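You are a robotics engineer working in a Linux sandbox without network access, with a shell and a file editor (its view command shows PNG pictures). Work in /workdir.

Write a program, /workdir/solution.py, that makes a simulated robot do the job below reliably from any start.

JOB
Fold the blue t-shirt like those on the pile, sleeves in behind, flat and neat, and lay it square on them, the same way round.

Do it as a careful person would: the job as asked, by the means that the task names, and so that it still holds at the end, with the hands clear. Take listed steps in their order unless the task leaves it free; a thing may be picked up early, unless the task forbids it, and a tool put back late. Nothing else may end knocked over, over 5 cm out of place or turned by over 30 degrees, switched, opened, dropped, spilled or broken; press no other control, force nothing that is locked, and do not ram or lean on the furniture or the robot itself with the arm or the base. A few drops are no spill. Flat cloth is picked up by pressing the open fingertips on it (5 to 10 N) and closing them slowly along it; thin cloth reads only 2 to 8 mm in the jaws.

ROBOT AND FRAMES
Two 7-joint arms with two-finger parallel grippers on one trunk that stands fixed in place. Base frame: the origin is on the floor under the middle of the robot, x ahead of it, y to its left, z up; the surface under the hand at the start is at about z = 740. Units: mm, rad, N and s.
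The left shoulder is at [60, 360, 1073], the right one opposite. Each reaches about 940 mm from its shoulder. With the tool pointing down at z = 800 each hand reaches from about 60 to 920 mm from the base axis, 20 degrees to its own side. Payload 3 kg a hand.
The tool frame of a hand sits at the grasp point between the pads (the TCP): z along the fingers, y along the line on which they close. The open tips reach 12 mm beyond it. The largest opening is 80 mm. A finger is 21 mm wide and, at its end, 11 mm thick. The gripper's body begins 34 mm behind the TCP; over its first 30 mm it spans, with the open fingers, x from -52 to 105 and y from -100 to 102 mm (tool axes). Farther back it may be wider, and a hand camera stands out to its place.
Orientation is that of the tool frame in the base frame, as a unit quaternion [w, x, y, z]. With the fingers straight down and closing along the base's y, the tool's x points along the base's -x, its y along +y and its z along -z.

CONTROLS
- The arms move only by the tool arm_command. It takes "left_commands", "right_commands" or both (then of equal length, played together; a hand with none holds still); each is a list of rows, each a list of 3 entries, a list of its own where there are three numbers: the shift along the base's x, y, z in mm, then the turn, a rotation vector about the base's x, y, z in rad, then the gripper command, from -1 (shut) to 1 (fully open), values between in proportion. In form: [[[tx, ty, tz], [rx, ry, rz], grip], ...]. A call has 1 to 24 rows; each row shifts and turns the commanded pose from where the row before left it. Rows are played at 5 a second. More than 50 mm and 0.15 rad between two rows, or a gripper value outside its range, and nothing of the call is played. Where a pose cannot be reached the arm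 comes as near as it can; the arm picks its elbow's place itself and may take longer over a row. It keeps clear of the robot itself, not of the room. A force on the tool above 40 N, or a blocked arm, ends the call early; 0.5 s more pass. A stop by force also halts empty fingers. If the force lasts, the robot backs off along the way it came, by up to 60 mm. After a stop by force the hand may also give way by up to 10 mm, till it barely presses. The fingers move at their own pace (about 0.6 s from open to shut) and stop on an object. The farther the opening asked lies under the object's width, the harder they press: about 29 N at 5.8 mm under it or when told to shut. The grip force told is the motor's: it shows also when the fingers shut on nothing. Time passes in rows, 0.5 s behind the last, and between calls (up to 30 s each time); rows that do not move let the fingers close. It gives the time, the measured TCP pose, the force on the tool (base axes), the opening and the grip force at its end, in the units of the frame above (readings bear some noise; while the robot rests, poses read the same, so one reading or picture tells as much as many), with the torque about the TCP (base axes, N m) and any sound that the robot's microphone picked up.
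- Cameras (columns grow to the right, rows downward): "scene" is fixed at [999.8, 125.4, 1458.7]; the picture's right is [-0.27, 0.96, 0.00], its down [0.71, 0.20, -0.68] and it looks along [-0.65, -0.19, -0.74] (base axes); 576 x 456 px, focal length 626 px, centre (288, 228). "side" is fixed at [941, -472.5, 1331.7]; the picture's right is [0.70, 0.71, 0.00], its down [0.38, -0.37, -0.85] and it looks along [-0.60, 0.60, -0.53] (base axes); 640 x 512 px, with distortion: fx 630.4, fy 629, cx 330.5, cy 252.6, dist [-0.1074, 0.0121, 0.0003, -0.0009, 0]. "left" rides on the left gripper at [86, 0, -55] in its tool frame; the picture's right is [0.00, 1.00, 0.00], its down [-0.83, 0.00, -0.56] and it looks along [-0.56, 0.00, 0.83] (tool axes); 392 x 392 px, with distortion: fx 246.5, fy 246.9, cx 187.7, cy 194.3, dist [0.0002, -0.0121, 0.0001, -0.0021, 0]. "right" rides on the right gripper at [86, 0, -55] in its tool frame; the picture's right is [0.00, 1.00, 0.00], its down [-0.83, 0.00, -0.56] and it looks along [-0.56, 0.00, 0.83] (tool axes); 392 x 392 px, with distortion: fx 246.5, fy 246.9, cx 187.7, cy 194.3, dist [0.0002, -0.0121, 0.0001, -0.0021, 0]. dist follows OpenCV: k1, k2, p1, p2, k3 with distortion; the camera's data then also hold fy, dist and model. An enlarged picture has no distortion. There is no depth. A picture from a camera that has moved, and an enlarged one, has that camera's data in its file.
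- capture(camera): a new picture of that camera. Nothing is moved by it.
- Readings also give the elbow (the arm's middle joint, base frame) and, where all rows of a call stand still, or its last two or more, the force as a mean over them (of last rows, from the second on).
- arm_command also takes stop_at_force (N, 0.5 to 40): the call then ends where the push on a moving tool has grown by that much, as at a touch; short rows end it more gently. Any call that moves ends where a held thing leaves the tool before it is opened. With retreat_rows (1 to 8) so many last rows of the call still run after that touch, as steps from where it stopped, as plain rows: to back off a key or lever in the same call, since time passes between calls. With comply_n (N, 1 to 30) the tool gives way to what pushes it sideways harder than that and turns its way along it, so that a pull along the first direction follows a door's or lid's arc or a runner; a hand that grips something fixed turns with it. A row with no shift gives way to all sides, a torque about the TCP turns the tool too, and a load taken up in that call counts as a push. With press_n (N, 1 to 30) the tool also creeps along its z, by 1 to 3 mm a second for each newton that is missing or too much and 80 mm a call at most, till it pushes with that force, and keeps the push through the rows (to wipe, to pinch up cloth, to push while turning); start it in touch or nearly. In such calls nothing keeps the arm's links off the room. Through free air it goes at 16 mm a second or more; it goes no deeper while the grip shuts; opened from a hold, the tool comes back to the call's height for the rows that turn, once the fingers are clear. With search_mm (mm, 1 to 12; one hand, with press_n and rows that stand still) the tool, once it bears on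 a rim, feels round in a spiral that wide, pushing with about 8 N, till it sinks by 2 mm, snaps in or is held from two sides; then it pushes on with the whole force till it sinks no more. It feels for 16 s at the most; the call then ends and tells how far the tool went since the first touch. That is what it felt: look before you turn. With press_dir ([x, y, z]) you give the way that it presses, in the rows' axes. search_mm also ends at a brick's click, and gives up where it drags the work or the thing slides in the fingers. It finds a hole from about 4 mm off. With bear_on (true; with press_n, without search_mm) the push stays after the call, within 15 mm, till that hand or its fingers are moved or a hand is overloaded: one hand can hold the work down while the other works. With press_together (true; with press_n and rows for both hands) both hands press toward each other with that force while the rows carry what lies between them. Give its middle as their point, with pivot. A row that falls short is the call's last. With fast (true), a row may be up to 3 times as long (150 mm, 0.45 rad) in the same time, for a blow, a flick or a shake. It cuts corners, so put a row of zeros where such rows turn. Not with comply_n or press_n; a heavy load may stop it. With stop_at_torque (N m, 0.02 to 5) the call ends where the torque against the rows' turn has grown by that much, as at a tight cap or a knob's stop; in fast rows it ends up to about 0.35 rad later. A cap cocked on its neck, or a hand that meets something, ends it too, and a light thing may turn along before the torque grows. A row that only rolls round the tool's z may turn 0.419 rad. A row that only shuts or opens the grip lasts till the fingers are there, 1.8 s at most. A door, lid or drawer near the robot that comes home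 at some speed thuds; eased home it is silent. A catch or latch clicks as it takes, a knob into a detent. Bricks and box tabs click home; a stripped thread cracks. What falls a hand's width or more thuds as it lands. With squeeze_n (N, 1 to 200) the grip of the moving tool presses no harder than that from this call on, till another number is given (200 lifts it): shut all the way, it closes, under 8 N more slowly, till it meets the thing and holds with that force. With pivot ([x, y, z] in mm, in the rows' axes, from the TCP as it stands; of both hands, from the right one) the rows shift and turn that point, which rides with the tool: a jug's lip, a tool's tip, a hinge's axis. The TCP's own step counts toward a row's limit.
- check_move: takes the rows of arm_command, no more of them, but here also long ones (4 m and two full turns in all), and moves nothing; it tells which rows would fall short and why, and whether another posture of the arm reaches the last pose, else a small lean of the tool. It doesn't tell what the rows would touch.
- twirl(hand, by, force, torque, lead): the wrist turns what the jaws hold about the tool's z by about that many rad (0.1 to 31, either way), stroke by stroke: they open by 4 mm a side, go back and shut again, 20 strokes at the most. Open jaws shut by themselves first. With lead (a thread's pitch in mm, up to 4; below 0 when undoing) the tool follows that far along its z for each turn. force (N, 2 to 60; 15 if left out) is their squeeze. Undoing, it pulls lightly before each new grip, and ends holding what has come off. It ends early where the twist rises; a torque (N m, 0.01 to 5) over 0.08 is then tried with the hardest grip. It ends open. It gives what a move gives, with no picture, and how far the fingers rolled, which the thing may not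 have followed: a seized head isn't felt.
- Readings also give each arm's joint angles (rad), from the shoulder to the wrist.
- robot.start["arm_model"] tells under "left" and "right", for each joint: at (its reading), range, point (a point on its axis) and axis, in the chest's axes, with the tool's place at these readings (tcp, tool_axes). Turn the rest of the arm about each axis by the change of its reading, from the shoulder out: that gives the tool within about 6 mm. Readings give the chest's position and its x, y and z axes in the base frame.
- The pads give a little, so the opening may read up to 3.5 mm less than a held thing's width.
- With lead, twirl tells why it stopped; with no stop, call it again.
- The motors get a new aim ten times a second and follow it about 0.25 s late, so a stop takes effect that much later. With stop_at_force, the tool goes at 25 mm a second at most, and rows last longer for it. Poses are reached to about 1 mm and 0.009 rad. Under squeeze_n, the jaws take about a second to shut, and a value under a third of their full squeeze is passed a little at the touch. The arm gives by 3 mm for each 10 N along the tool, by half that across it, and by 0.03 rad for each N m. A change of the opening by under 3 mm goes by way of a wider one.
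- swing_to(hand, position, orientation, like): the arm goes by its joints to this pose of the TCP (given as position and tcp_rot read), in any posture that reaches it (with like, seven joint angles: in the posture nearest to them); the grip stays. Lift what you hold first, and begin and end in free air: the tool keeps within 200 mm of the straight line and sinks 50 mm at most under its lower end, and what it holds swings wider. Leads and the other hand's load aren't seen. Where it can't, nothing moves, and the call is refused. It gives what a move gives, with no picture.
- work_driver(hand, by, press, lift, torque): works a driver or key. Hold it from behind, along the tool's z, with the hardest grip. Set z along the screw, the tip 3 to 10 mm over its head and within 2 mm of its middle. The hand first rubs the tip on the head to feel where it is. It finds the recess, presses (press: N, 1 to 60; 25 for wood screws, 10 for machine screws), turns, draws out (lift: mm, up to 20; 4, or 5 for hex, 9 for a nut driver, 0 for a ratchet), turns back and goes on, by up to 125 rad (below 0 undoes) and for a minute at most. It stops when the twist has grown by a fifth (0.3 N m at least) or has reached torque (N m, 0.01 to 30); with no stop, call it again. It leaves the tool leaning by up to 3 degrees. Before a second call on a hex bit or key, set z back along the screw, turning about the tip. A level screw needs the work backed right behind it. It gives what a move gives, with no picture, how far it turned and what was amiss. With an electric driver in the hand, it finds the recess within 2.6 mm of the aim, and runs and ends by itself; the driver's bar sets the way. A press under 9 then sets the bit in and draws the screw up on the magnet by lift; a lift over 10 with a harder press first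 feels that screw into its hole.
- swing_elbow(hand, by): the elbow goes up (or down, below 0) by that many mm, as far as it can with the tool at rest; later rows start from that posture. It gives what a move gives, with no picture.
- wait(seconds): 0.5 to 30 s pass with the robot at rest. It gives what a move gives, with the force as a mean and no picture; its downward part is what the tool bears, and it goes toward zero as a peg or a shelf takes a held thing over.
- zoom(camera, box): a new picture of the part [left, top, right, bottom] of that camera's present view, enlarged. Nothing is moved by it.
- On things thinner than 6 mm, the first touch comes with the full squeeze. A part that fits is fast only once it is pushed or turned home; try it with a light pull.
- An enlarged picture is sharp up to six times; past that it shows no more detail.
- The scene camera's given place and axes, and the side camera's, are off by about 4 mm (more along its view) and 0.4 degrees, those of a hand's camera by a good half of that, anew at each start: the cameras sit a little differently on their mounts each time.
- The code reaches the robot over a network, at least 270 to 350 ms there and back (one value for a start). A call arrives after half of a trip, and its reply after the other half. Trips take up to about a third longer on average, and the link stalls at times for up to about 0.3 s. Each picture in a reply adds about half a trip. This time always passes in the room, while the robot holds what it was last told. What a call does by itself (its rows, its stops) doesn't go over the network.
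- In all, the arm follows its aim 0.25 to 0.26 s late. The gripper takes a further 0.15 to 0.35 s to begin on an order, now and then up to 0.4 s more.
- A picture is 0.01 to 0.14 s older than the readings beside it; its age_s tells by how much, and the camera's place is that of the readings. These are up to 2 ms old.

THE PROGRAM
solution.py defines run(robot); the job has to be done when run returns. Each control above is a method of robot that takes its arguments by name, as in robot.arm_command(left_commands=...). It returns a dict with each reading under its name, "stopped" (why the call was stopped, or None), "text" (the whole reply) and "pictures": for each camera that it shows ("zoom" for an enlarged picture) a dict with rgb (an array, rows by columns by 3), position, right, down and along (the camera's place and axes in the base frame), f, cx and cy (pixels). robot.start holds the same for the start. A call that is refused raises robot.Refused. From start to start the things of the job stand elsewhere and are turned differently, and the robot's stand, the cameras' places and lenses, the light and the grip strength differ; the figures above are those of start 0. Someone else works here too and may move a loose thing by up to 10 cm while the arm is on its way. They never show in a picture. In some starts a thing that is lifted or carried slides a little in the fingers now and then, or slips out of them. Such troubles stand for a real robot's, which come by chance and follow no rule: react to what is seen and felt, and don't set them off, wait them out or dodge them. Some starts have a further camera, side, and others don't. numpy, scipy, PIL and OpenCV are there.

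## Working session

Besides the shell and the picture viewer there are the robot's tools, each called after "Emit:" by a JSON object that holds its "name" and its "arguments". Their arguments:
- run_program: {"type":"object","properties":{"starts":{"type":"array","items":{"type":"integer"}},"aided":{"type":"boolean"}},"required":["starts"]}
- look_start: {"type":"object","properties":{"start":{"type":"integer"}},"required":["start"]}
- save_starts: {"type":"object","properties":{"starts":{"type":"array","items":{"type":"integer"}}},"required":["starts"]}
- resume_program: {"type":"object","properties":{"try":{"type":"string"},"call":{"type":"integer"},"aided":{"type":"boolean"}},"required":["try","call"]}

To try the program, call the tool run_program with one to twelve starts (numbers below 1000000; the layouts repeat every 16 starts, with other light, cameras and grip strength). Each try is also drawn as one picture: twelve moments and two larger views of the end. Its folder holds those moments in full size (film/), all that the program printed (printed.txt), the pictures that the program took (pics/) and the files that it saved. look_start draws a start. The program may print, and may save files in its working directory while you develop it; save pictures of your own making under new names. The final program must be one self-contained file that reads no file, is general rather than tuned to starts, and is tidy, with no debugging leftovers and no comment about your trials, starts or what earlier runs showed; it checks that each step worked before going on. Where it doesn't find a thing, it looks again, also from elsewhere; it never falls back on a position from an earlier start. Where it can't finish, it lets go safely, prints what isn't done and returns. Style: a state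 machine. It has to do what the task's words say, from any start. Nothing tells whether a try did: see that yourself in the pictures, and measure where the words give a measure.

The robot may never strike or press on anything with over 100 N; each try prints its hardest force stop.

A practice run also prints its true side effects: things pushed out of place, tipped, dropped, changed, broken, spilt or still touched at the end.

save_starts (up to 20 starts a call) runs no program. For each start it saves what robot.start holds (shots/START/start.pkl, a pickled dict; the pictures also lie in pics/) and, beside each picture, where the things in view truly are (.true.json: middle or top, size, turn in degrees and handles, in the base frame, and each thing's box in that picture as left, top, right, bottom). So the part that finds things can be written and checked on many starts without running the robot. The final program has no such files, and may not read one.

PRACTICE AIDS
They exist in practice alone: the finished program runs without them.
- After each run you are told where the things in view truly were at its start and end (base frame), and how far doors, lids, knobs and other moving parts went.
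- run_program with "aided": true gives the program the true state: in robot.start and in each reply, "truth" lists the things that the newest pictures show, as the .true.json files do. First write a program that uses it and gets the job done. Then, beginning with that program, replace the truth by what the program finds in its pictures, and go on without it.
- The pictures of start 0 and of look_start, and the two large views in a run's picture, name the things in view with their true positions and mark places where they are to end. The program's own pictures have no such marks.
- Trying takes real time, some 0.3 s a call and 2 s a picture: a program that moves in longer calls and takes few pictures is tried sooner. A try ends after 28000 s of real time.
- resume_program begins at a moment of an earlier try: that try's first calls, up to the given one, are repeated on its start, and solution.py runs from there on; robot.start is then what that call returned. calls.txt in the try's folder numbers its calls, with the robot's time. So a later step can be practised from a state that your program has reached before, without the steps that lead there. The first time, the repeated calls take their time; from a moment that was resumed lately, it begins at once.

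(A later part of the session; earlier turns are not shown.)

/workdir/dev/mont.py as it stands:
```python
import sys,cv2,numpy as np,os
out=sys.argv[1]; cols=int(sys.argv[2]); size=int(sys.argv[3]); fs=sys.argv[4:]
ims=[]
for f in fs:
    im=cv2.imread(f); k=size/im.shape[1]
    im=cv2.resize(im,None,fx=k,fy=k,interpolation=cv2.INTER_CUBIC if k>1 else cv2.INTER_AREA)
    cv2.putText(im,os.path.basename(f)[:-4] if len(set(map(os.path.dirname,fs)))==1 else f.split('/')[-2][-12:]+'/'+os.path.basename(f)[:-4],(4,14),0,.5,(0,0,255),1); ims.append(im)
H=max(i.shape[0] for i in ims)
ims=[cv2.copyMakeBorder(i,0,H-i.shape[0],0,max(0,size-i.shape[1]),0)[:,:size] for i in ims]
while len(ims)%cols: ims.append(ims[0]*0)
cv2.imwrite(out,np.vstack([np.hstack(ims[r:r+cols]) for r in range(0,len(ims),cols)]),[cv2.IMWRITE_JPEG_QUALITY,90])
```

View /workdir/pics/m.jpg

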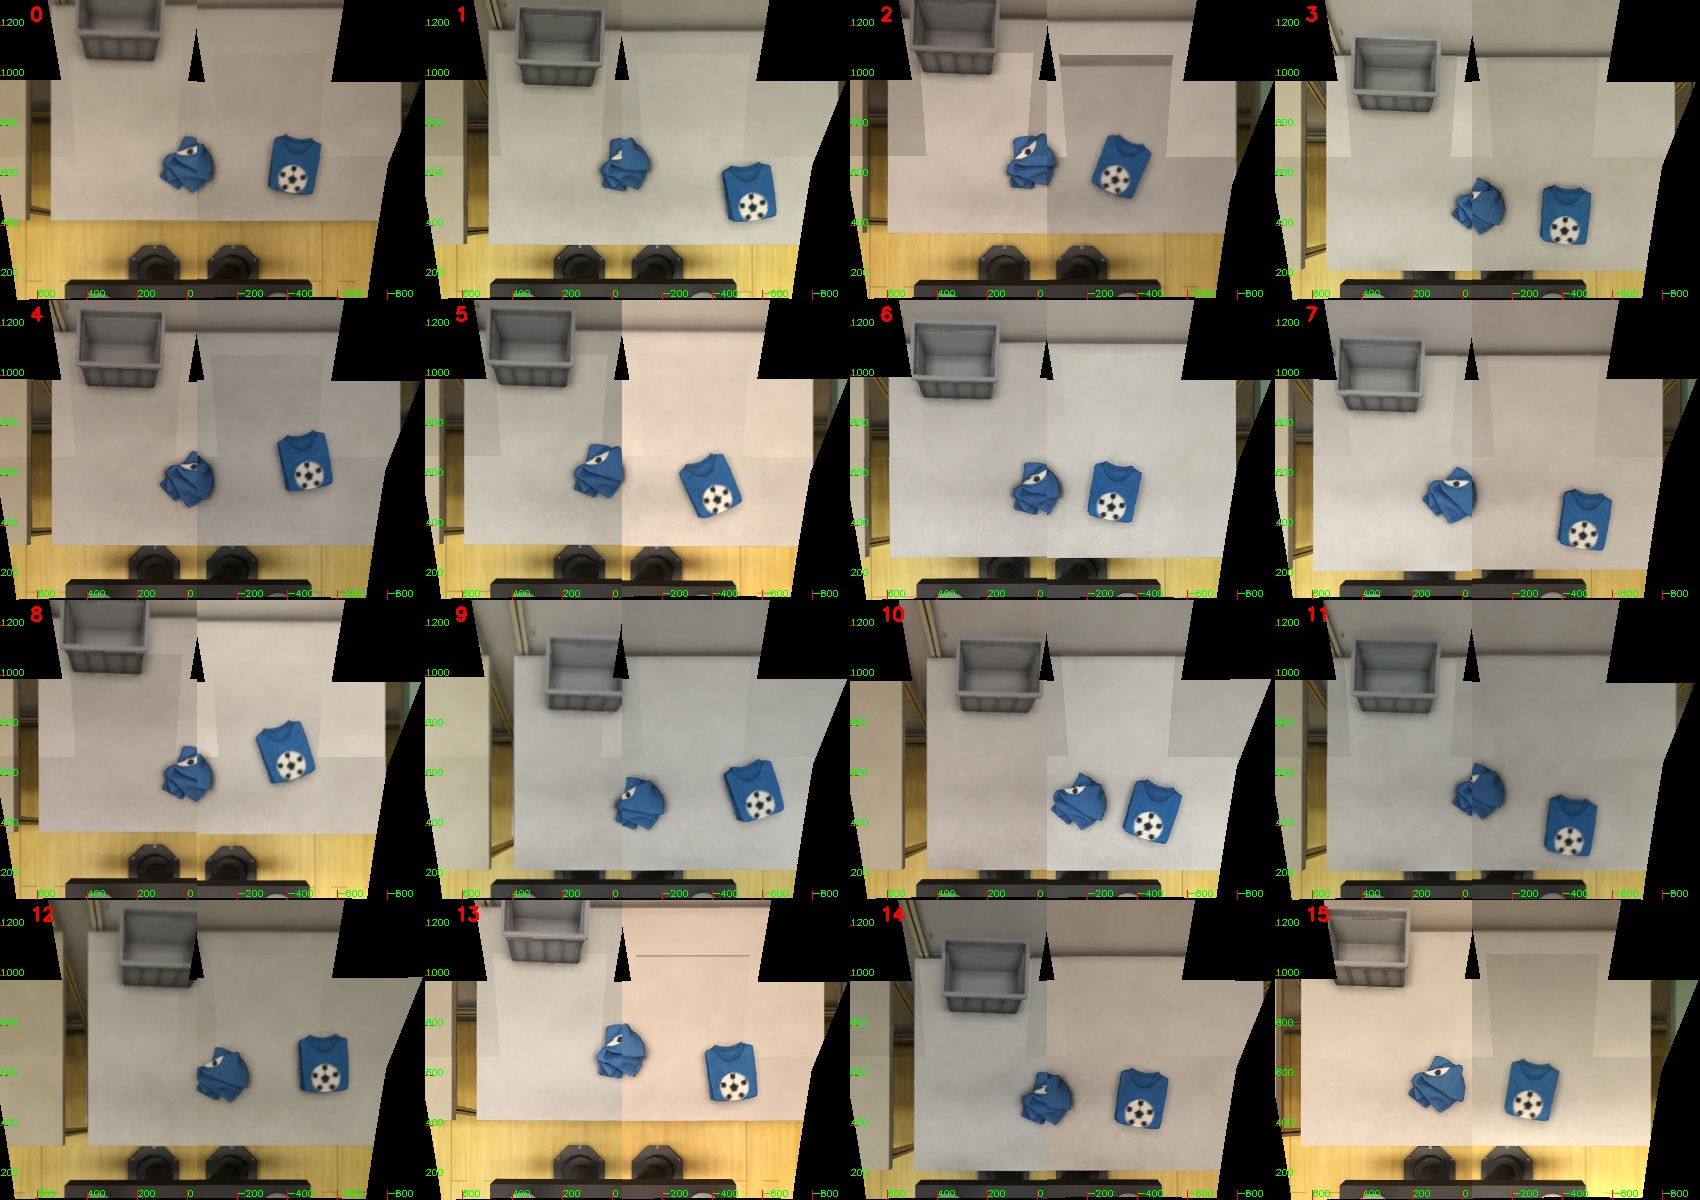

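```bash
cd /workdir; cat > dev/base.py <<'E'
import time, pickle
import numpy as np, cv2
from scipy import ndimage as ndi
from scipy.spatial.transform import Rotation as Rot
DOWN = Rot.from_quat([0, 1, 0, 0])
Z3 = [0., 0., 0.]
SH = {'left': np.array([60., 360, 1073]), 'right': np.array([60., -360, 1073])}
LOG = open('log.txt', 'w')
def log(*a): print(*a, file=LOG, flush=True)
def quat(q): return Rot.from_quat([q[1], q[2], q[3], q[0]])
def tool(yaw=0., pitch=0., roll=0.):
    return Rot.from_euler('z', yaw, degrees=True) * Rot.from_euler('y', pitch, degrees=True) * Rot.from_euler('x', roll, degrees=True) * DOWN
def unit(v): v = np.array(v, float); return v / (np.linalg.norm(v) + 1e-9)
def ang(v): return np.degrees(np.arctan2(v[1], v[0]))
def vec(a): return np.array([np.cos(np.radians(a)), np.sin(np.radians(a))])
def P3(xy, z): return np.array([xy[0], xy[1], z], float)
def wrap(a, m=360): return (a + m / 2) % m - m / 2
def lean(R, d, deg):
    """lean the fingers towards horizontal direction d"""
    d = unit(d[:2]); return Rot.from_rotvec(np.array([d[1], -d[0], 0]) * np.radians(deg)) * R
def project(p, P):
    d = P - p['position']; z = d @ p['along']; x = d @ p['right'] / z; y = d @ p['down'] / z
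    if 'dist' in p:
        k1, k2, p1, p2, k3 = p['dist']; r2 = x * x + y * y; g = 1 + k1 * r2 + k2 * r2 * r2 + k3 * r2 ** 3
        x, y = x * g + 2 * p1 * x * y + p2 * (r2 + 2 * x * x), y * g + p1 * (r2 + 2 * y * y) + 2 * p2 * x * y
        z = np.where(r2 > 1.6, -1, z)
    u = p['cx'] + p['f'] * x; v = p['cy'] + p.get('fy', p['f']) * y
    return np.where(z > 0, u, -9), np.where(z > 0, v, -9)
class Top:
    def __init__(s, pic, c, half=400, z=746, res=1.5):
        s.c = np.array(c[:2], float); s.res = res; s.n = int(2 * half / res); s.pic = pic
        J, I = np.meshgrid(np.arange(s.n), np.arange(s.n))
        s.XY = s.xy(np.stack([J, I], -1))
        u, v = project(pic, np.dstack([s.XY, np.full(I.shape, z)]))
        s.rgb = cv2.remap(np.ascontiguousarray(pic['rgb']), u.astype('f'), v.astype('f'), cv2.INTER_CUBIC)
        f = cv2.GaussianBlur(s.rgb.astype('f'), (0, 0), 0.8) + 4
        s.blue = np.log(f[..., 2] / f[..., 0]) > 0.42
    def xy(s, px): px = np.asarray(px, float); return s.c - (px[..., ::-1] - s.n / 2) * s.res
    def px(s, xy): return ((s.c - np.asarray(xy, float)[..., :2]) / s.res + s.n / 2)[..., ::-1]
    def shirt(s, pile):
        m = s.blue & (np.linalg.norm(s.XY - np.array(pile[:2]), axis=-1) > 160)
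        m = ndi.binary_opening(m, iterations=1)
        lab, n = ndi.label(m); k = 1 + np.argmax(ndi.sum(m, lab, range(1, n + 1)))
        s.mask = ndi.binary_fill_holes(lab == k)
        cs = cv2.findContours(s.mask.astype('u1'), cv2.RETR_EXTERNAL, cv2.CHAIN_APPROX_NONE)[0]
        s.edge = s.xy(max(cs, key=len)[:, 0]); s.pts = s.XY[s.mask]
        return s
    def grip(s, tip, inset=18):
        near = s.pts[np.linalg.norm(s.pts - tip, axis=1) < 45]
        d = unit(near.mean(0) - tip)
        return tip + inset * d, d
    def draw(s, name, pts=()):
        im = s.rgb[:, :, ::-1].copy()
        for p in pts: cv2.circle(im, tuple(int(v) for v in s.px(p)), 4, (0, 0, 255), 1)
        cv2.imwrite(name + '.png', im)
class Arms:
    def __init__(s, robot):
        s.r = robot; s.last = robot.start; s.n = 0
        s.g = {h: (robot.start[h + '_gripper_width'] / 40 - 1 if robot.start[h + '_gripper_force'] < 5 else -1.0) for h in ('left', 'right')}
        s.g = {h: min(1., v) for h, v in s.g.items()}
    def pos(s, h): return np.array(s.last[h + '_position'], float)
    def rot(s, h): return quat(s.last[h + '_tcp_rot'])
    def w(s, h): return s.last[h + '_gripper_width']
    def send(s, rows, **kw):
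        t = time.time(); s.n += 1
        s.last = s.r.arm_command(**{h + '_commands': v for h, v in rows.items()}, **kw)
        L = s.last
        log(f"#{s.n} [{L['t']:.1f} real {time.time()-t:.0f}] n={len(next(iter(rows.values())))} {L['stopped'] or ''}", *[f"{h[0]}:{np.round(L[h+'_position']).astype(int)} w={L[h+'_gripper_width']} F={L[h+'_ft_force']}" for h in rows], *[f'{k}:{v}' for k, v in L.items() if 'reach' in k or 'sound' in k or 'clear' in k])
        return s.last
    def path(s, step=45., turn=.14, **kw):
        """each hand: list of (pos, rot, grip) waypoints, equal length"""
        hands = {h: kw.pop(h) for h in ('left', 'right') if h in kw}
        cur = {h: (s.pos(h), s.rot(h), s.g[h]) for h in hands}
        rows = {h: [] for h in hands}
        for i in range(max(map(len, hands.values()))):
            tg = {}
            n = 1
            for h, w in hands.items():
                p, R, g = (list(w[min(i, len(w) - 1)]) + [None, None])[:3]
                p = cur[h][0] if p is None else np.array(p, float); R = cur[h][1] if R is None else R; g = cur[h][2] if g is None else g
                tg[h] = (p, R, g)
                n = max(n, int(np.ceil(np.linalg.norm(p - cur[h][0]) / step)), int(np.ceil((R * cur[h][1].inv()).magnitude() / turn)))
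            for h in hands:
                p, R, g = tg[h]
                rows[h] += [[((p - cur[h][0]) / n).tolist(), ((R * cur[h][1].inv()).as_rotvec() / n).tolist(), float(g)]] * n
                cur[h] = tg[h]; s.g[h] = g
        N = len(next(iter(rows.values())))
        for a in range(0, N, 24):
            s.send({h: v[a:a + 24] for h, v in rows.items()}, **kw)
            if s.last['stopped']: break
        return s.last
    def quick(s, **kw): return s.path(step=100, turn=.3, fast=True, **kw)
    def save(s, name, pic):
        pickle.dump(pic, open(name + '.pkl', 'wb')); cv2.imwrite(name + '.png', pic['rgb'][:, :, ::-1])
    def zoom(s, cam, box, name):
        s.n += 1; r = s.r.zoom(camera=cam, box=[int(b) for b in box]); s.save(name, r['pictures']['zoom']); log(f'#{s.n} zoom', name); return r['pictures']['zoom']
    def snap(s, cam, name):
        s.n += 1; r = s.r.capture(camera=cam); s.save(name, r['pictures'][cam]); log(f'#{s.n} cap', name); return r['pictures'][cam]
def view(target, dist, yaw, pitch):
    R = tool(yaw, pitch)
    along = R.apply([-0.5617, 0, 0.8274])
    return np.array(target) - dist * along - R.apply([86, 0, -55]), R
def campose(c, yaw, pitch):
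    R = tool(yaw, pitch)
    return np.array(c, float) - R.apply([86, 0, -55]), R
def pick_yaw(h, xy, a):
    home = ang(np.array(xy[:2]) - SH[h][:2]) * 0.5
    return home + wrap(a - home, 180)
def pinch(A, goals, opening=50, z0=765, press=7):
    """goals: hand -> (xy, rotation)"""
    g = opening / 40 - 1
    A.quick(**{h: [(P3(xy, max(min(A.pos(h)[2], 1000), 860)), R, g), (P3(xy, 820), R, g)] for h, (xy, R) in goals.items()})
    A.path(**{h: [(P3(xy, z0), R, g)] for h, (xy, R) in goals.items()}, step=25)
    A.send({h: [[Z3, Z3, g]] * 5 for h in goals}, press_n=press, press_dir=[0, 0, -1])
    A.send({h: [[[0, 0, -.01], Z3, float(v)] for v in np.linspace(g, -1, 6)[1:]] + [[Z3, Z3, -1.]] for h in goals}, press_n=press, press_dir=[0, 0, -1])
    for h in goals: A.g[h] = -1.
PARK = {'left': (np.array([380., 480, 1050]), tool()), 'right': (np.array([380., -450, 1050]), tool())}
LAY = {0: (415, (638, -418)), 1: (315, (528, -537)), 2: (365, (634, -333)), 3: (215, (442, -407)), 4: (315, (650, -462)), 5: (315, (557, -387)), 6: (265, (531, -309)), 7: (215, (420, -481)), 8: (365, (691, -393)), 9: (215, (536, -556)), 10: (215, (456, -452)), 11: (215, (400, -426)), 12: (315, (642, -536)), 13: (415, (608, -470)), 14: (215, (505, -407)), 15: (315, (538, -277))}
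def layout(robot):
    c = [t['centre'] for t in robot.start['truth'] if t['name'].startswith('folded')][0]
    return min(LAY, key=lambda k: np.linalg.norm(np.array(LAY[k][1]) - c[:2]))
def look(A, c, pile, name, H=1300, pts=(), right=True):
    kw = dict(right=[(A.pos('right') * [1, 1, 0] + [0, 0, max(860, A.pos('right')[2])],), PARK['right']]) if right else {}
    A.quick(left=[(A.pos('left') * [1, 1, 0] + [0, 0, max(860, A.pos('left')[2])],), campose([c[0] - 110, c[1], H], 0, 14) + (1.,)], **kw)
    pic = A.snap('left', name + '_raw')
    T = Top(pic, c).shirt(pile)
    u, v = project(pic, np.c_[T.edge, np.full(len(T.edge), 746)])
    r = max(np.ptp(u), np.ptp(v)) / 2 + 8; m = np.clip([(u.min() + u.max()) / 2, (v.min() + v.max()) / 2], r, 392 - r)
    if r < 190:
        T = Top(A.zoom('left', [m[0] - r, m[1] - r, m[0] + r, m[1] + r], name + '_z'), c).shirt(pile)
    T.draw(name)
    return T
E
cat > dev/e4.py <<'E'
def hang_lay(A, xs, y0, y1, name):
    h = 'left'
    p = A.pos(h); R = A.rot(h)
    top = np.array([xs, y0 + 20, 1370]); Rt = lean(R, top - SH[h], 40)
    A.path(left=[(p + [0, 0, 60],), ((p + top) / 2, R), (top, Rt)], step=49)
    A.snap('scene', name + '_hang')
    A.path(left=[([xs, y0 + 30, 1290], Rt), ([xs, y0 + 200, 1120], R), ([xs, y1 - 60, 830], R), ([xs, y1, 775], R)], step=49)
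def run(robot):
    A = Arms(robot); k = layout(robot); x0, pile = LAY[k]
    heap = [t for t in robot.start['truth'] if t['name'] == 'blue t-shirt'][0]
    c = np.array([x0 + 230, pile[1] + 480])
    T = look(A, heap['centre'], pile, 'a0', H=1100)
    tip = np.array(heap['corners'][{3: 0, 7: 3, 11: 2, 14: 3}[k]][:2])
    tip = T.edge[np.argmin(np.linalg.norm(T.edge - tip, axis=1))]
    xs = x0 + 230; y0 = c[1] - 230; y1 = c[1] + 330
    for i in range(2):
        g, d = T.grip(tip); T.draw(f'a{i}', [g])
        pinch(A, {'left': (g, tool(pick_yaw('left', g, ang(d))))})
        hang_lay(A, xs, y0, y1, f'a{i}')
        A.path(left=[(None, None, 0.), (A.pos('left') + [0, 0, 40],)])
        T = look(A, c, pile, f'a{i+1}')
        tip = T.edge[np.argmax(np.linalg.norm(T.edge - [xs, y1], axis=1))]
    tip2 = T.edge[np.argmax(np.linalg.norm(T.edge - tip, axis=1))]
    gr, dr = T.grip(tip); gl, dl = T.grip(tip2); T.draw('a2', [gr, gl])
    pinch(A, {'left': (gl, tool(pick_yaw('left', gl, ang(dl)))), 'right': (gr, tool(pick_yaw('right', gr, ang(dr))))})
    D = np.linalg.norm(gl - gr) / 2 + 5; log('span', 2 * D)
    Rl, Rr = A.rot('left'), A.rot('right')
    def both(x, z): return dict(left=([x, c[1] + D, z],), right=([x, c[1] - D, z],))
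    def seq(*w, **kw): return A.path(left=[b['left'] for b in w], right=[b['right'] for b in w], **kw)
    seq(both(xs, 850), both(x0 + 420, 1180), step=49)
    A.snap('scene', 'a2_hang')
    seq(both(x0 + 420, 1120), both(x0 + 100, 800), both(x0 + 50, 770))
    A.path(left=[(None, None, 0.), (A.pos('left') + [0, 0, 40],)], right=[(None, None, 0.), (A.pos('right') + [0, 0, 40],)])
    look(A, c, pile, 'a3')
E
cat dev/base.py dev/e4.py > solution.py
```

```text
(no output)
```

Emit:
{"name": "run_program", "arguments": {"starts": [3,7,11,14], "aided": true}}

```text
start 3: the program ran to its end; ended at 87 s after 36 calls; force stops 2, the hardest at 40 N; side effects: none; picture: runs/007_start3/film.png
truly, at the start (base frame, mm): blue t-shirt middle [477.0, -76.0, 762.0]; folded blue t-shirt middle [442.0, -407.0, 771.0], turned -95.0 degrees; folded blue t-shirt middle [452.0, -409.0, 750.0], turned -97.0 degrees
truly, at the end (base frame, mm): blue t-shirt middle [469.0, 250.0, 758.0]; folded blue t-shirt middle [442.0, -407.0, 771.0], turned -95.0 degrees; folded blue t-shirt middle [452.0, -409.0, 750.0], turned -97.0 degrees

start 7: the program ran to its end; ended at 83 s after 36 calls; force stops 0; side effects: none; picture: runs/007_start7/film.png
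truly, at the start (base frame, mm): blue t-shirt middle [519.0, 36.0, 762.0]; folded blue t-shirt middle [420.0, -481.0, 771.0], turned -99.0 degrees; folded blue t-shirt middle [430.0, -485.0, 750.0], turned -102.0 degrees; grey returns bin middle [940.0, 320.0, 787.0], turned -2.0 degrees
truly, at the end (base frame, mm): blue t-shirt middle [340.0, 36.0, 749.0]; folded blue t-shirt middle [420.0, -481.0, 771.0], turned -99.0 degrees; folded blue t-shirt middle [430.0, -485.0, 750.0], turned -102.0 degrees

start 11: the program ran to its end; ended at 88 s after 36 calls; force stops 1, the hardest at 40 N; side effects: none; picture: runs/007_start11/film.png
truly, at the start (base frame, mm): blue t-shirt middle [535.0, -75.0, 762.0]; folded blue t-shirt middle [400.0, -426.0, 771.0], turned -98.0 degrees; folded blue t-shirt middle [410.0, -430.0, 750.0], turned -100.0 degrees
truly, at the end (base frame, mm): blue t-shirt middle [466.0, 266.0, 759.0]; folded blue t-shirt middle [400.0, -426.0, 771.0], turned -98.0 degrees; folded blue t-shirt middle [410.0, -430.0, 750.0], turned -100.0 degrees

start 14: the program ran to its end; ended at 86 s after 36 calls; force stops 2, the hardest at 40 N; side effects: none; picture: runs/007_start14/film.png
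truly, at the start (base frame, mm): blue t-shirt middle [510.0, -41.0, 762.0]; folded blue t-shirt middle [505.0, -407.0, 771.0], turned -99.0 degrees; folded blue t-shirt middle [515.0, -411.0, 750.0], turned -101.0 degrees; grey returns bin middle [940.0, 220.0, 787.0], turned -2.0 degrees
truly, at the end (base frame, mm): blue t-shirt middle [374.0, 199.0, 756.0]; folded blue t-shirt middle [505.0, -407.0, 771.0], turned -99.0 degrees; folded blue t-shirt middle [515.0, -411.0, 750.0], turned -101.0 degrees
```

```bash
cd /workdir; cut -c1-230 runs/007_start3/log.txt; grep -h -i -E "force|reach" runs/007_start{7,11,14}/log.txt | cut -c1-250; python3 dev/mont.py pics/m.jpg 5 380 runs/007_start{3,7,11,14}/{a0,a1,a2,a2_hang,a3}.png
```

```text
#1 [1.9 real 2] n=5  l:[ 436  -76 1025] w=79.9 F=[-0.1, -1.1, 0.2] r:[ 380 -451 1050] w=79.9 F=[-0.2, 0.4, 0.3]
#2 cap a0_raw
#3 zoom a0_z
#4 [5.3 real 2] n=4  l:[384 -77 820] w=49.9 F=[0.3, -0.1, 0.1]
#5 [6.8 real 8] n=3  l:[382 -76 766] w=49.9 F=[-0.2, 0.1, 0.6]
#6 [8.7 real 29] n=5  l:[383 -75 755] w=49.9 F=[-1.6, 0.9, 6.3]
#7 [21.9 real 133] n=6  l:[383 -75 755] w=5.0 F=[-0.4, 0.4, 7.6]
#8 [25.7 real 38] n=15  l:[ 445 -138 1367] w=4.9 F=[-0.2, -0.8, -1.2]
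#9 cap a0_hang
#10 [30.9 real 42] n=18  l:[444 404 776] w=4.8 F=[0.3, -0.3, 0.2]
#11 [32.8 real 20] n=2  l:[445 405 816] w=39.8 F=[-0.4, 0.4, 0.0]
#12 [34.9 real 6] n=6  l:[ 406   73 1226] w=79.6 F=[0.2, 1.6, 0.6] r:[ 380 -450 1050] w=79.9 F=[0.4, 0.3, 0.3]
#13 cap a1_raw
#14 zoom a1_z
#15 [38.8 real 2] n=7  l:[496  38 820] w=49.6 F=[-0.1, 0.1, -0.7]
#16 [40.3 real 8] n=3  l:[497  38 765] w=49.6 F=[-0.7, 0.2, -0.7]
#17 [42.2 real 16] n=5  l:[497  38 752] w=49.5 F=[0.1, 0.4, 4.1]
#18 [43.7 real 11] n=6 stopped in row 2 (left hand): the force on the tool passed its limit at 40 N (the readings are from after the stop); the commanded pose is now the measured one l:[498  38 752] w=29.7 F=[-0.6, 0.6, 0.2]
#19 [47.6 real 18] n=15  l:[ 446 -136 1370] w=0.0 F=[1.4, 0.4, -0.3]
#20 cap a1_hang
#21 [53.4 real 12] n=18  l:[444 402 776] w=0.0 F=[-0.1, -0.2, -0.5]
#22 [55.1 real 13] n=2  l:[444 402 816] w=40.0 F=[0.3, 0.6, -0.9]
#23 [58.1 real 3] n=6  l:[ 407   74 1227] w=80.2 F=[0.3, -1.4, 0.4] r:[ 380 -450 1049] w=79.9 F=[-0.1, 0.3, 0.0]
#24 cap a2_raw
#25 zoom a2_z
#26 [62.1 real 2] n=8  l:[477 424 818] w=50.2 F=[0.1, 0.3, 0.0] r:[494  41 822] w=50.1 F=[-0.4, -0.1, 1.2]
#27 [63.6 real 4] n=3  l:[477 424 764] w=50.2 F=[0.2, -0.2, 0.4] r:[499  40 763] w=50.1 F=[-1.0, -0.3, 0.0]
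#28 [65.5 real 9] n=5  l:[477 424 752] w=50.2 F=[0.2, 0.1, 0.0] r:[500  40 753] w=50.1 F=[0.7, -1.3, 8.9]
#29 [67.7 real 14] n=6 stopped in row 3 (left hand): the force on the tool passed its limit at 40 N (the readings are from after the stop); the commanded pose is now the measured one l:[477 424 752] w=20.4 F=[0.5, 0.5, 0.6] r:[499
span 394.53120229639046
#30 [71.9 real 31] n=13  l:[ 636  269 1180] w=4.1 F=[-0.6, 1.0, -0.1] r:[ 634 -125 1179] w=0.0 F=[0.2, -1.0, 0.0]
#31 cap a2_hang
#32 [78.3 real 46] n=15  l:[265 272 769] w=4.1 F=[1.1, 0.7, 0.0] r:[ 266 -123  771] w=0.0 F=[-0.6, -0.1, 0.0]
#33 [82.7 real 33] n=2  l:[264 270 810] w=40.3 F=[0.6, -0.4, 0.3] r:[ 266 -124  810] w=39.8 F=[-0.6, -0.6, -0.6]
#34 [85.3 real 7] n=6  l:[279 250 896] w=79.8 F=[-1.0, 0.5, 0.4] r:[ 288 -190  897] w=39.8 F=[-0.1, -0.3, 0.5] left hand out of reach, approached as far as the arm can:row 2 (row 2: joint 5, 6 at its end (1 is at the shoulder); sh
#35 cap a3_raw
#36 zoom a3_z
#33 [79.8 real 48] n=2  l:[268 208 811] w=40.2 F=[0.2, 0.2, -0.1] r:[ 267 -210  789] w=39.8 F=[0.6, -0.7, 0.2] right hand out of reach, approached as far as the arm can:row 2 (row 2: joint 4 at its end (1 is at the shoulder); short by 19.0 mm and 0.0
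#34 [82.1 real 18] n=6  l:[271 207 861] w=40.2 F=[0.9, 0.2, -1.4] r:[ 267 -210  789] w=39.8 F=[-0.3, -0.1, -0.2] right hand out of reach, approached as far as the arm can:row 1 (row 1: joint 4 at its end (1 is at the shoulder); short by 69.0 mm and 0
#29 [68.8 real 13] n=6 stopped in row 2 (right hand): the force on the tool passed its limit at 40 N (the readings are from after the stop); the commanded pose is now the measured one l:[462 412 754] w=30.2 F=[0.5, 0.6, 0.5] r:[348 -15 752] w=29.8 F=
#33 [85.0 real 38] n=2  l:[266 279 807] w=39.4 F=[-0.1, 0.7, -0.7] r:[ 266 -171  795] w=40.2 F=[0.4, 0.6, 0.8] right hand out of reach, approached as far as the arm can:row 2 (row 2: joint 4 at its end (1 is at the shoulder); short by 16.0 mm and 0.0
#34 [86.8 real 2] n=7  l:[265 279 861] w=39.4 F=[-0.3, 0.3, 0.0] r:[ 266 -171  795] w=40.2 F=[-0.2, -0.3, -0.7] right hand out of reach, approached as far as the arm can:row 1 (row 1: joint 4 at its end (1 is at the shoulder); short by 64.0 mm and 0.
#18 [36.9 real 13] n=6 stopped in row 1 (left hand): the force on the tool passed its limit at 40 N (the readings are from after the stop); the commanded pose is now the measured one l:[476  99 752] w=40.6 F=[0.0, -0.4, 0.8]
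#29 [64.7 real 52] n=6 stopped in row 2 (right hand): the force on the tool passed its limit at 40 N (the readings are from after the stop); the commanded pose is now the measured one l:[466 410 758] w=28.7 F=[0.4, 0.5, 2.6] r:[474 106 752] w=30.0 F=
#33 [81.9 real 67] n=2  l:[266 232 775] w=40.4 F=[-0.3, -0.2, 0.1] r:[270 -83 806] w=39.8 F=[0.6, -0.8, -0.6] left hand out of reach, approached as far as the arm can:row 2 (row 2: the arm would meet the robot's body; short by 31.0 mm and 0.0 rad)
#34 [85.3 real 19] n=7  l:[280 218 893] w=80.0 F=[-0.8, -0.7, 0.3] r:[ 290 -147  889] w=39.8 F=[-0.1, -0.1, -0.5] left hand out of reach, approached as far as the arm can:row 2 (row 2: joint 6, 7 at its end (1 is at the shoulder); short by 32.0 mm an
```

View /workdir/pics/m.jpg

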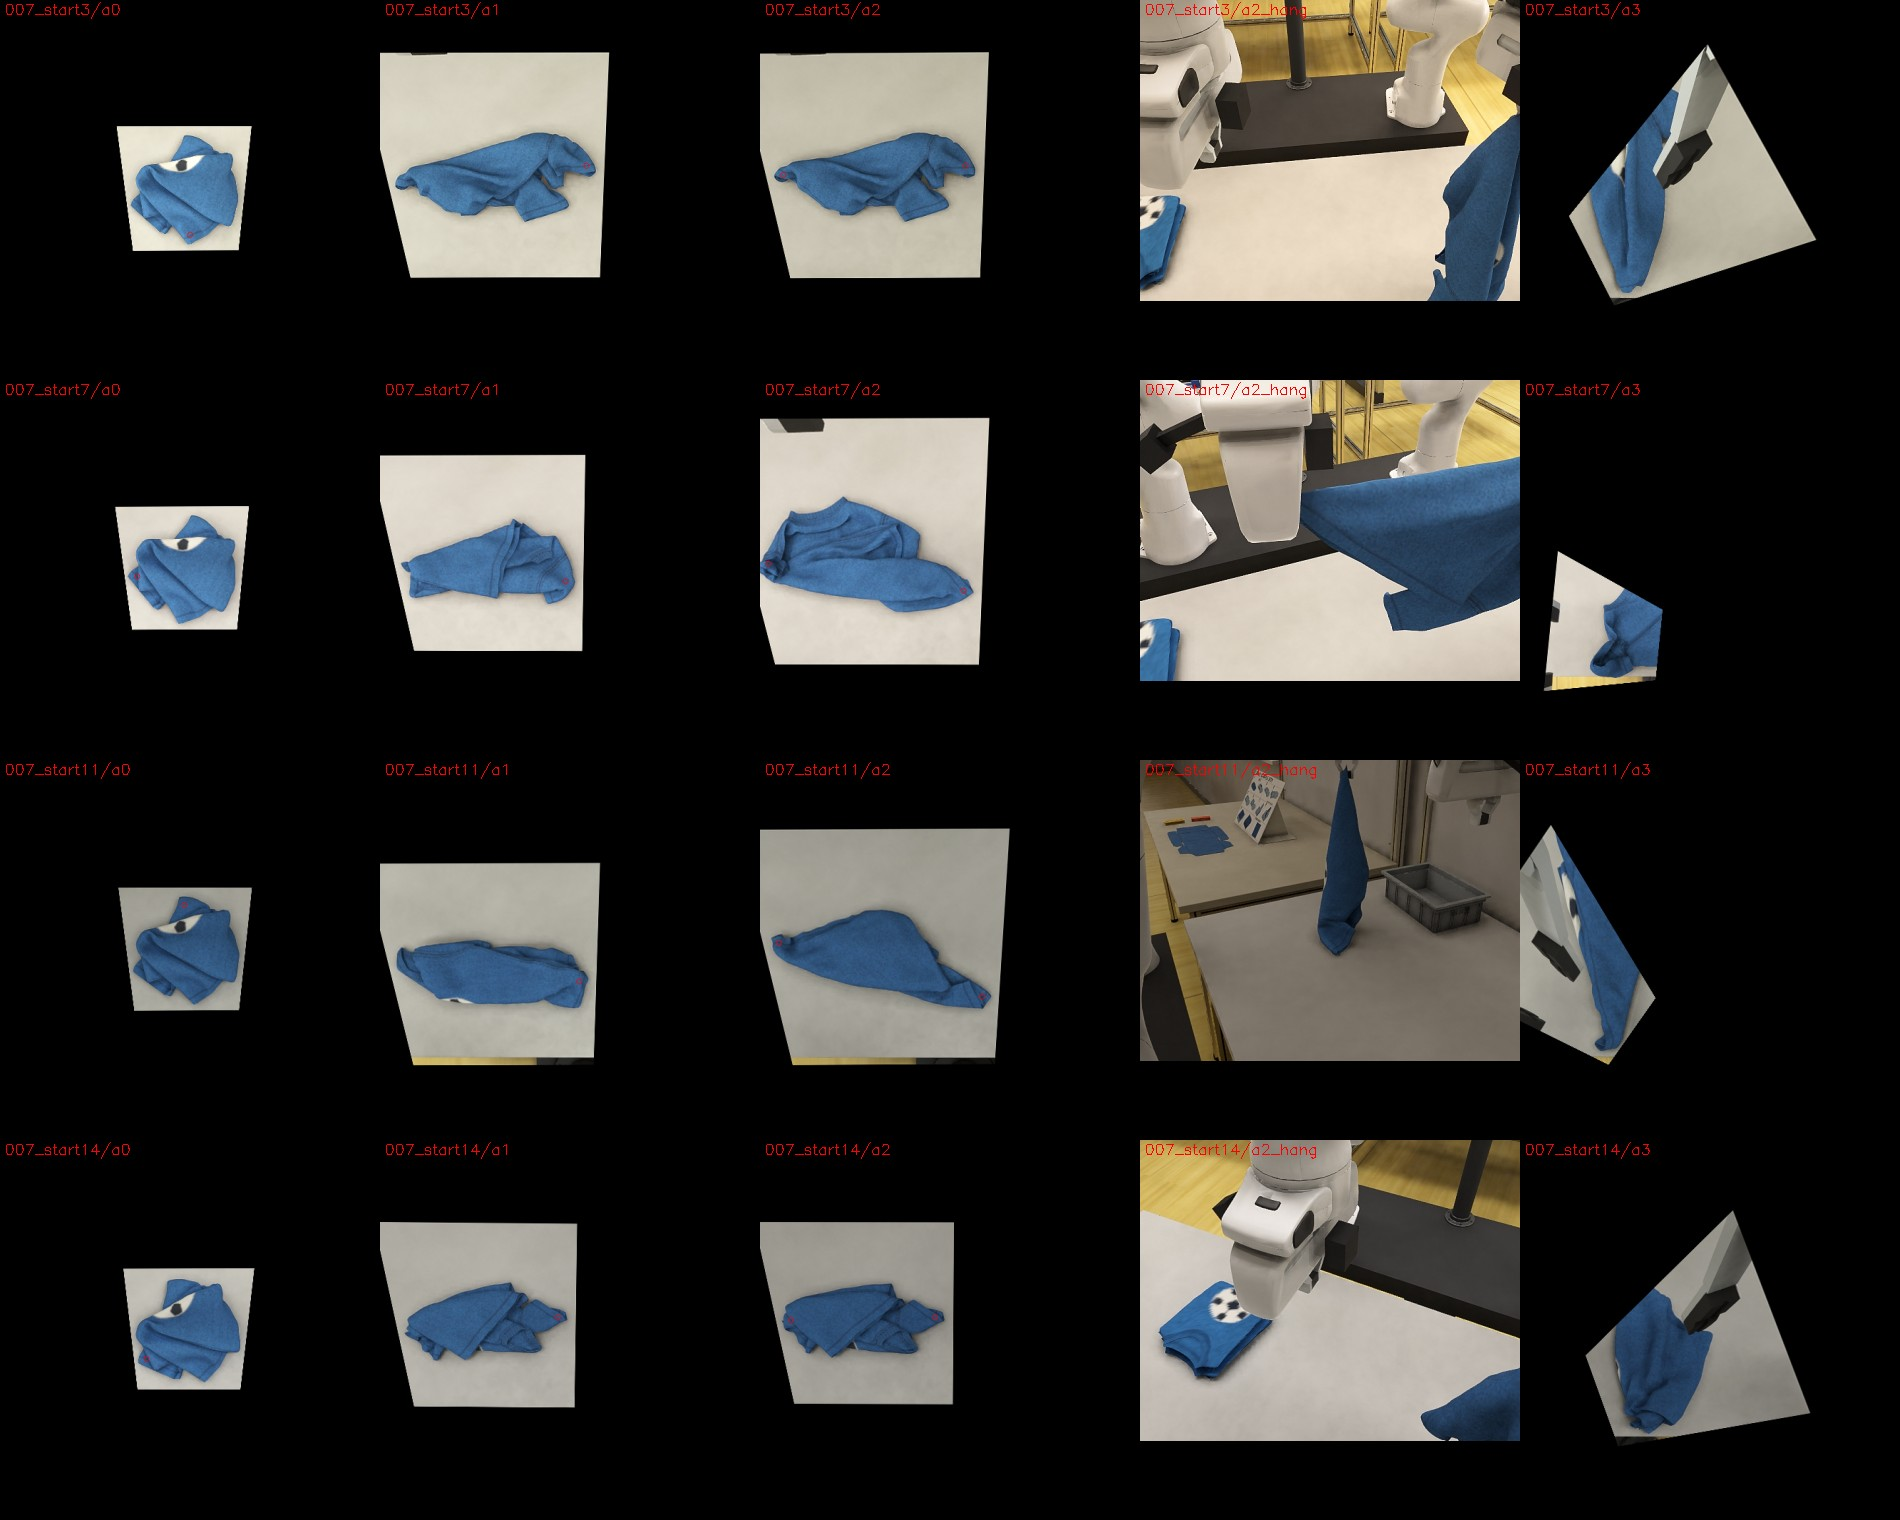

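```bash
cd /workdir; python3 dev/mont.py pics/m.jpg 3 620 runs/007_start3/{a0_z,a1_z}.png runs/007_start7/{a1_z,a2_z}.png runs/007_start11/a2_z.png runs/007_start14/a1_z.png
```

```text
(no output)
```

View /workdir/pics/m.jpg

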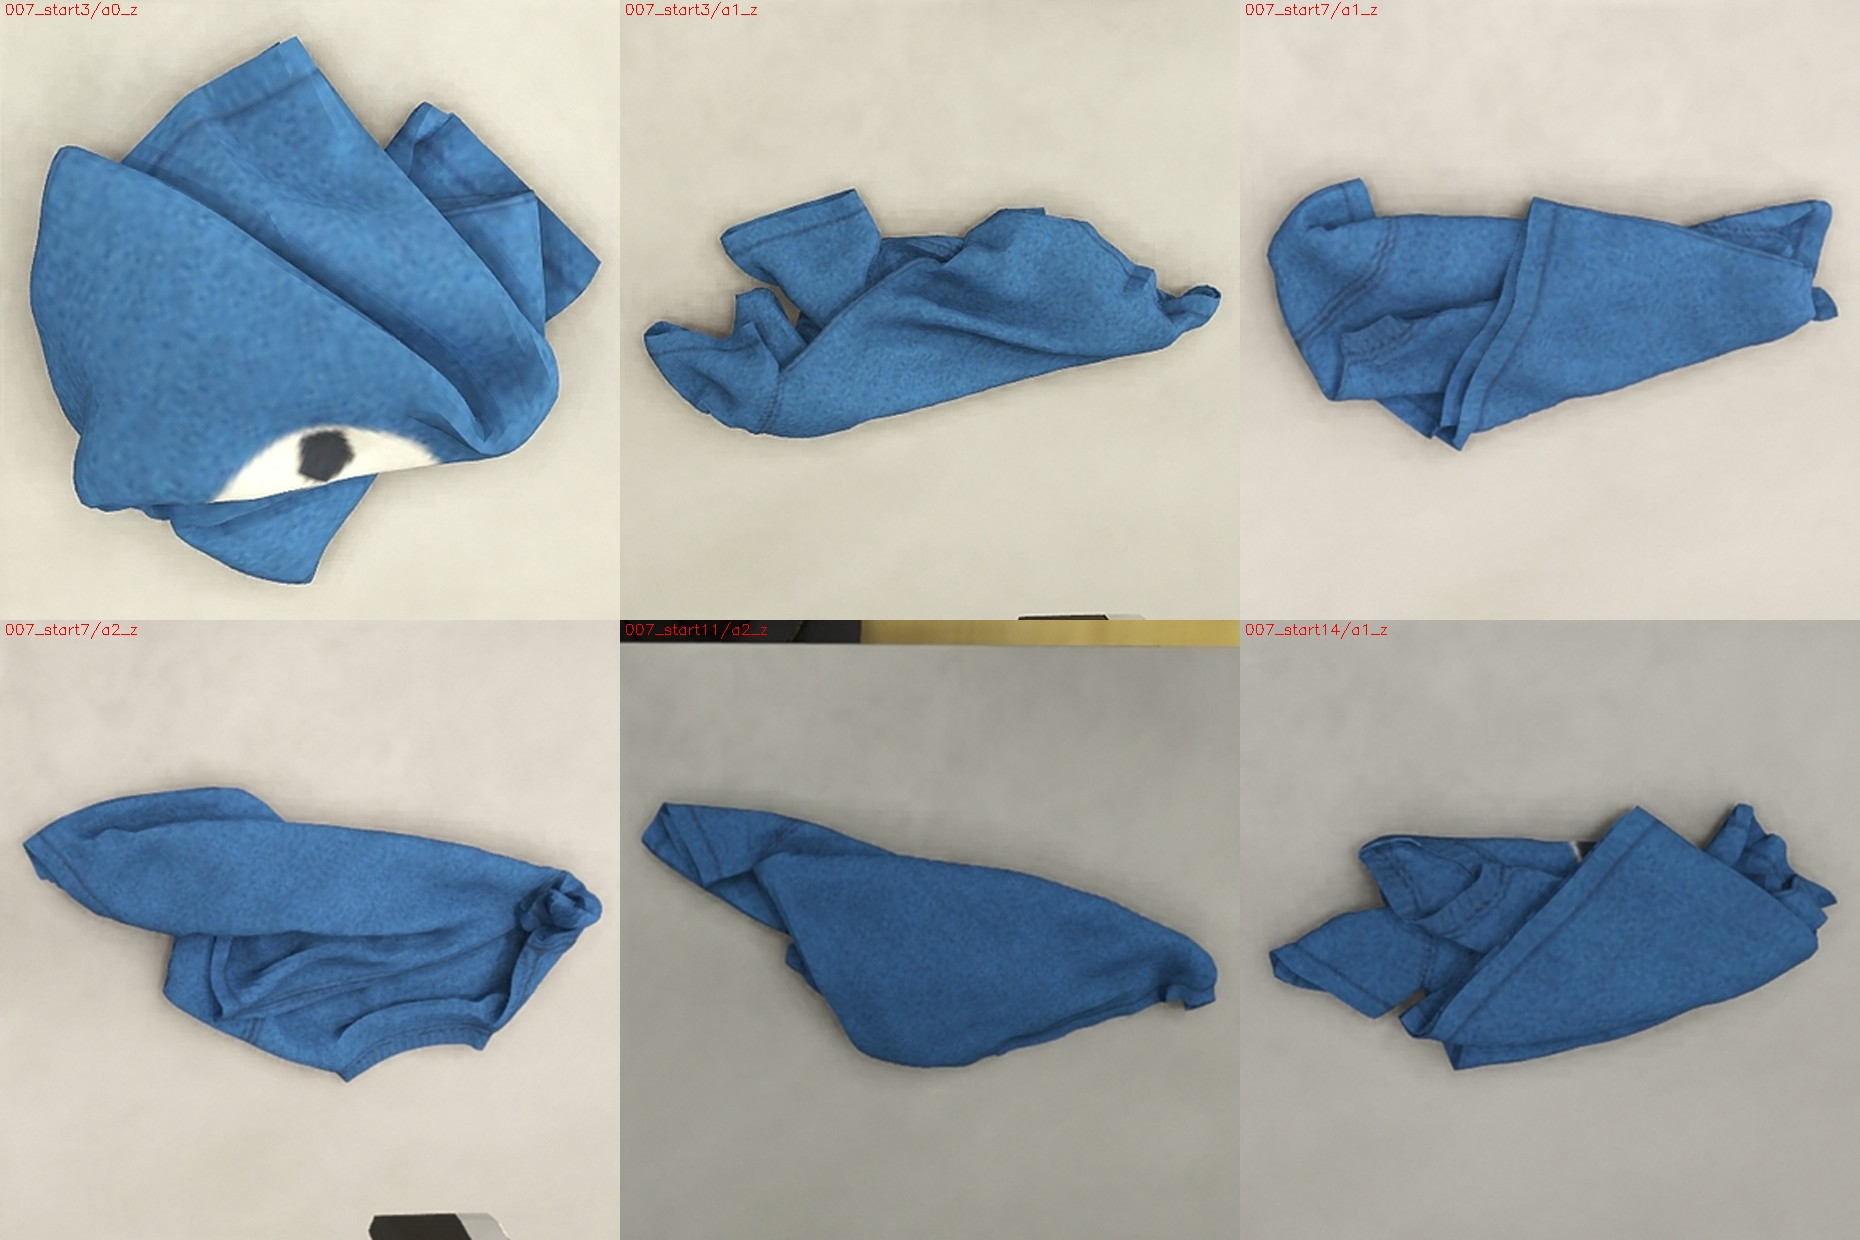

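```bash
cd /workdir; cat > dev/e5.py <<'E'
def run(robot):
    A = Arms(robot)
    h = 'left'
    def z(): log('    z=%.2f' % A.pos(h)[2], A.last.get('left_mean force'), np.round(np.degrees((A.rot(h) * R.inv()).as_rotvec()), 2))
    for i, (xy, yaw) in enumerate([([450, 300], 0), ([450, 300], -80), ([700, 250], 40), ([500, 250], 90), ([600, 350], -40), ([500, 350], 0)]):
        R = tool(yaw); g = .25
        A.quick(left=[(P3(xy, 850), R, g)])
        A.path(left=[(P3(xy, 760), R, g)]); z()
        A.send({h: [[Z3, Z3, g]] * 8}, press_n=6, press_dir=[0, 0, -1]); z()
        if i % 3 == 0:
            A.send({h: [[Z3, Z3, float(v)] for v in np.linspace(g, -1, 5)[1:]]}, press_n=6, press_dir=[0, 0, -1]); z()
        elif i % 3 == 1:
            A.send({h: [[Z3, Z3, g]] * 2}); z()
            A.send({h: [[[0, 0, .05], Z3, float(v)] for v in np.linspace(g, -1, 6)[1:]] + [[[0, 0, .05], Z3, -1]] * 2}); z()
        else:
            A.send({h: [[[0, 0, 1.5], Z3, g]] + [[[0.5 * (-1) ** j, 0, 0], Z3, float(v)] for j, v in enumerate(np.linspace(g, -1, 6)[1:])]}); z()
        A.path(left=[(P3(xy, 800), R, g)])
    # is the pile loose?
    k = layout(robot); pile = np.array(LAY[k][1])
    if k == 3:
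        A.quick(right=[(P3(pile, 900), tool(), 0.), (P3(pile, 810),)])
        A.send({'right': [[Z3, Z3, 0.]] * 12}, press_n=5, press_dir=[0, 0, -1])
        A.send({'right': [[[0, 4, 0], Z3, 0.]] * 8}, press_n=5, press_dir=[0, 0, -1])
        A.path(right=[(P3(pile, 1000),)])
        A.snap('right', 'p')
E
cat dev/base.py dev/e5.py > solution.py
```

```text
(no output)
```

Emit:
{"name": "run_program", "arguments": {"starts": [3,10], "aided": true}}

```text
start 3: the program ran to its end; ended at 73 s after 37 calls; force stops 4, the hardest at 40 N; side effects: none; picture: runs/008_start3/film.png
truly, at the start (base frame, mm): blue t-shirt middle [477.0, -76.0, 762.0]; folded blue t-shirt middle [442.0, -407.0, 771.0], turned -95.0 degrees; folded blue t-shirt middle [452.0, -409.0, 750.0], turned -97.0 degrees
truly, at the end (base frame, mm): blue t-shirt middle [477.0, -76.0, 762.0]; folded blue t-shirt middle [443.0, -405.0, 771.0], turned -95.0 degrees; folded blue t-shirt middle [453.0, -407.0, 750.0], turned -97.0 degrees; grey returns bin middle [940.0, 270.0, 787.0], turned -2.0 degrees

start 10: the program ran to its end; ended at 58 s after 32 calls; force stops 6, the hardest at 40 N; side effects: none; picture: runs/008_start10/film.png
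truly, at the start (base frame, mm): blue t-shirt middle [495.0, -181.0, 762.0]; folded blue t-shirt middle [456.0, -452.0, 771.0], turned -107.0 degrees; folded blue t-shirt middle [465.0, -451.0, 750.0], turned -110.0 degrees; grey returns bin middle [940.0, 170.0, 787.0], turned -2.0 degrees
truly, at the end (base frame, mm): blue t-shirt middle [495.0, -181.0, 762.0]; folded blue t-shirt middle [456.0, -452.0, 771.0], turned -107.0 degrees; folded blue t-shirt middle [465.0, -451.0, 750.0], turned -110.0 degrees
```

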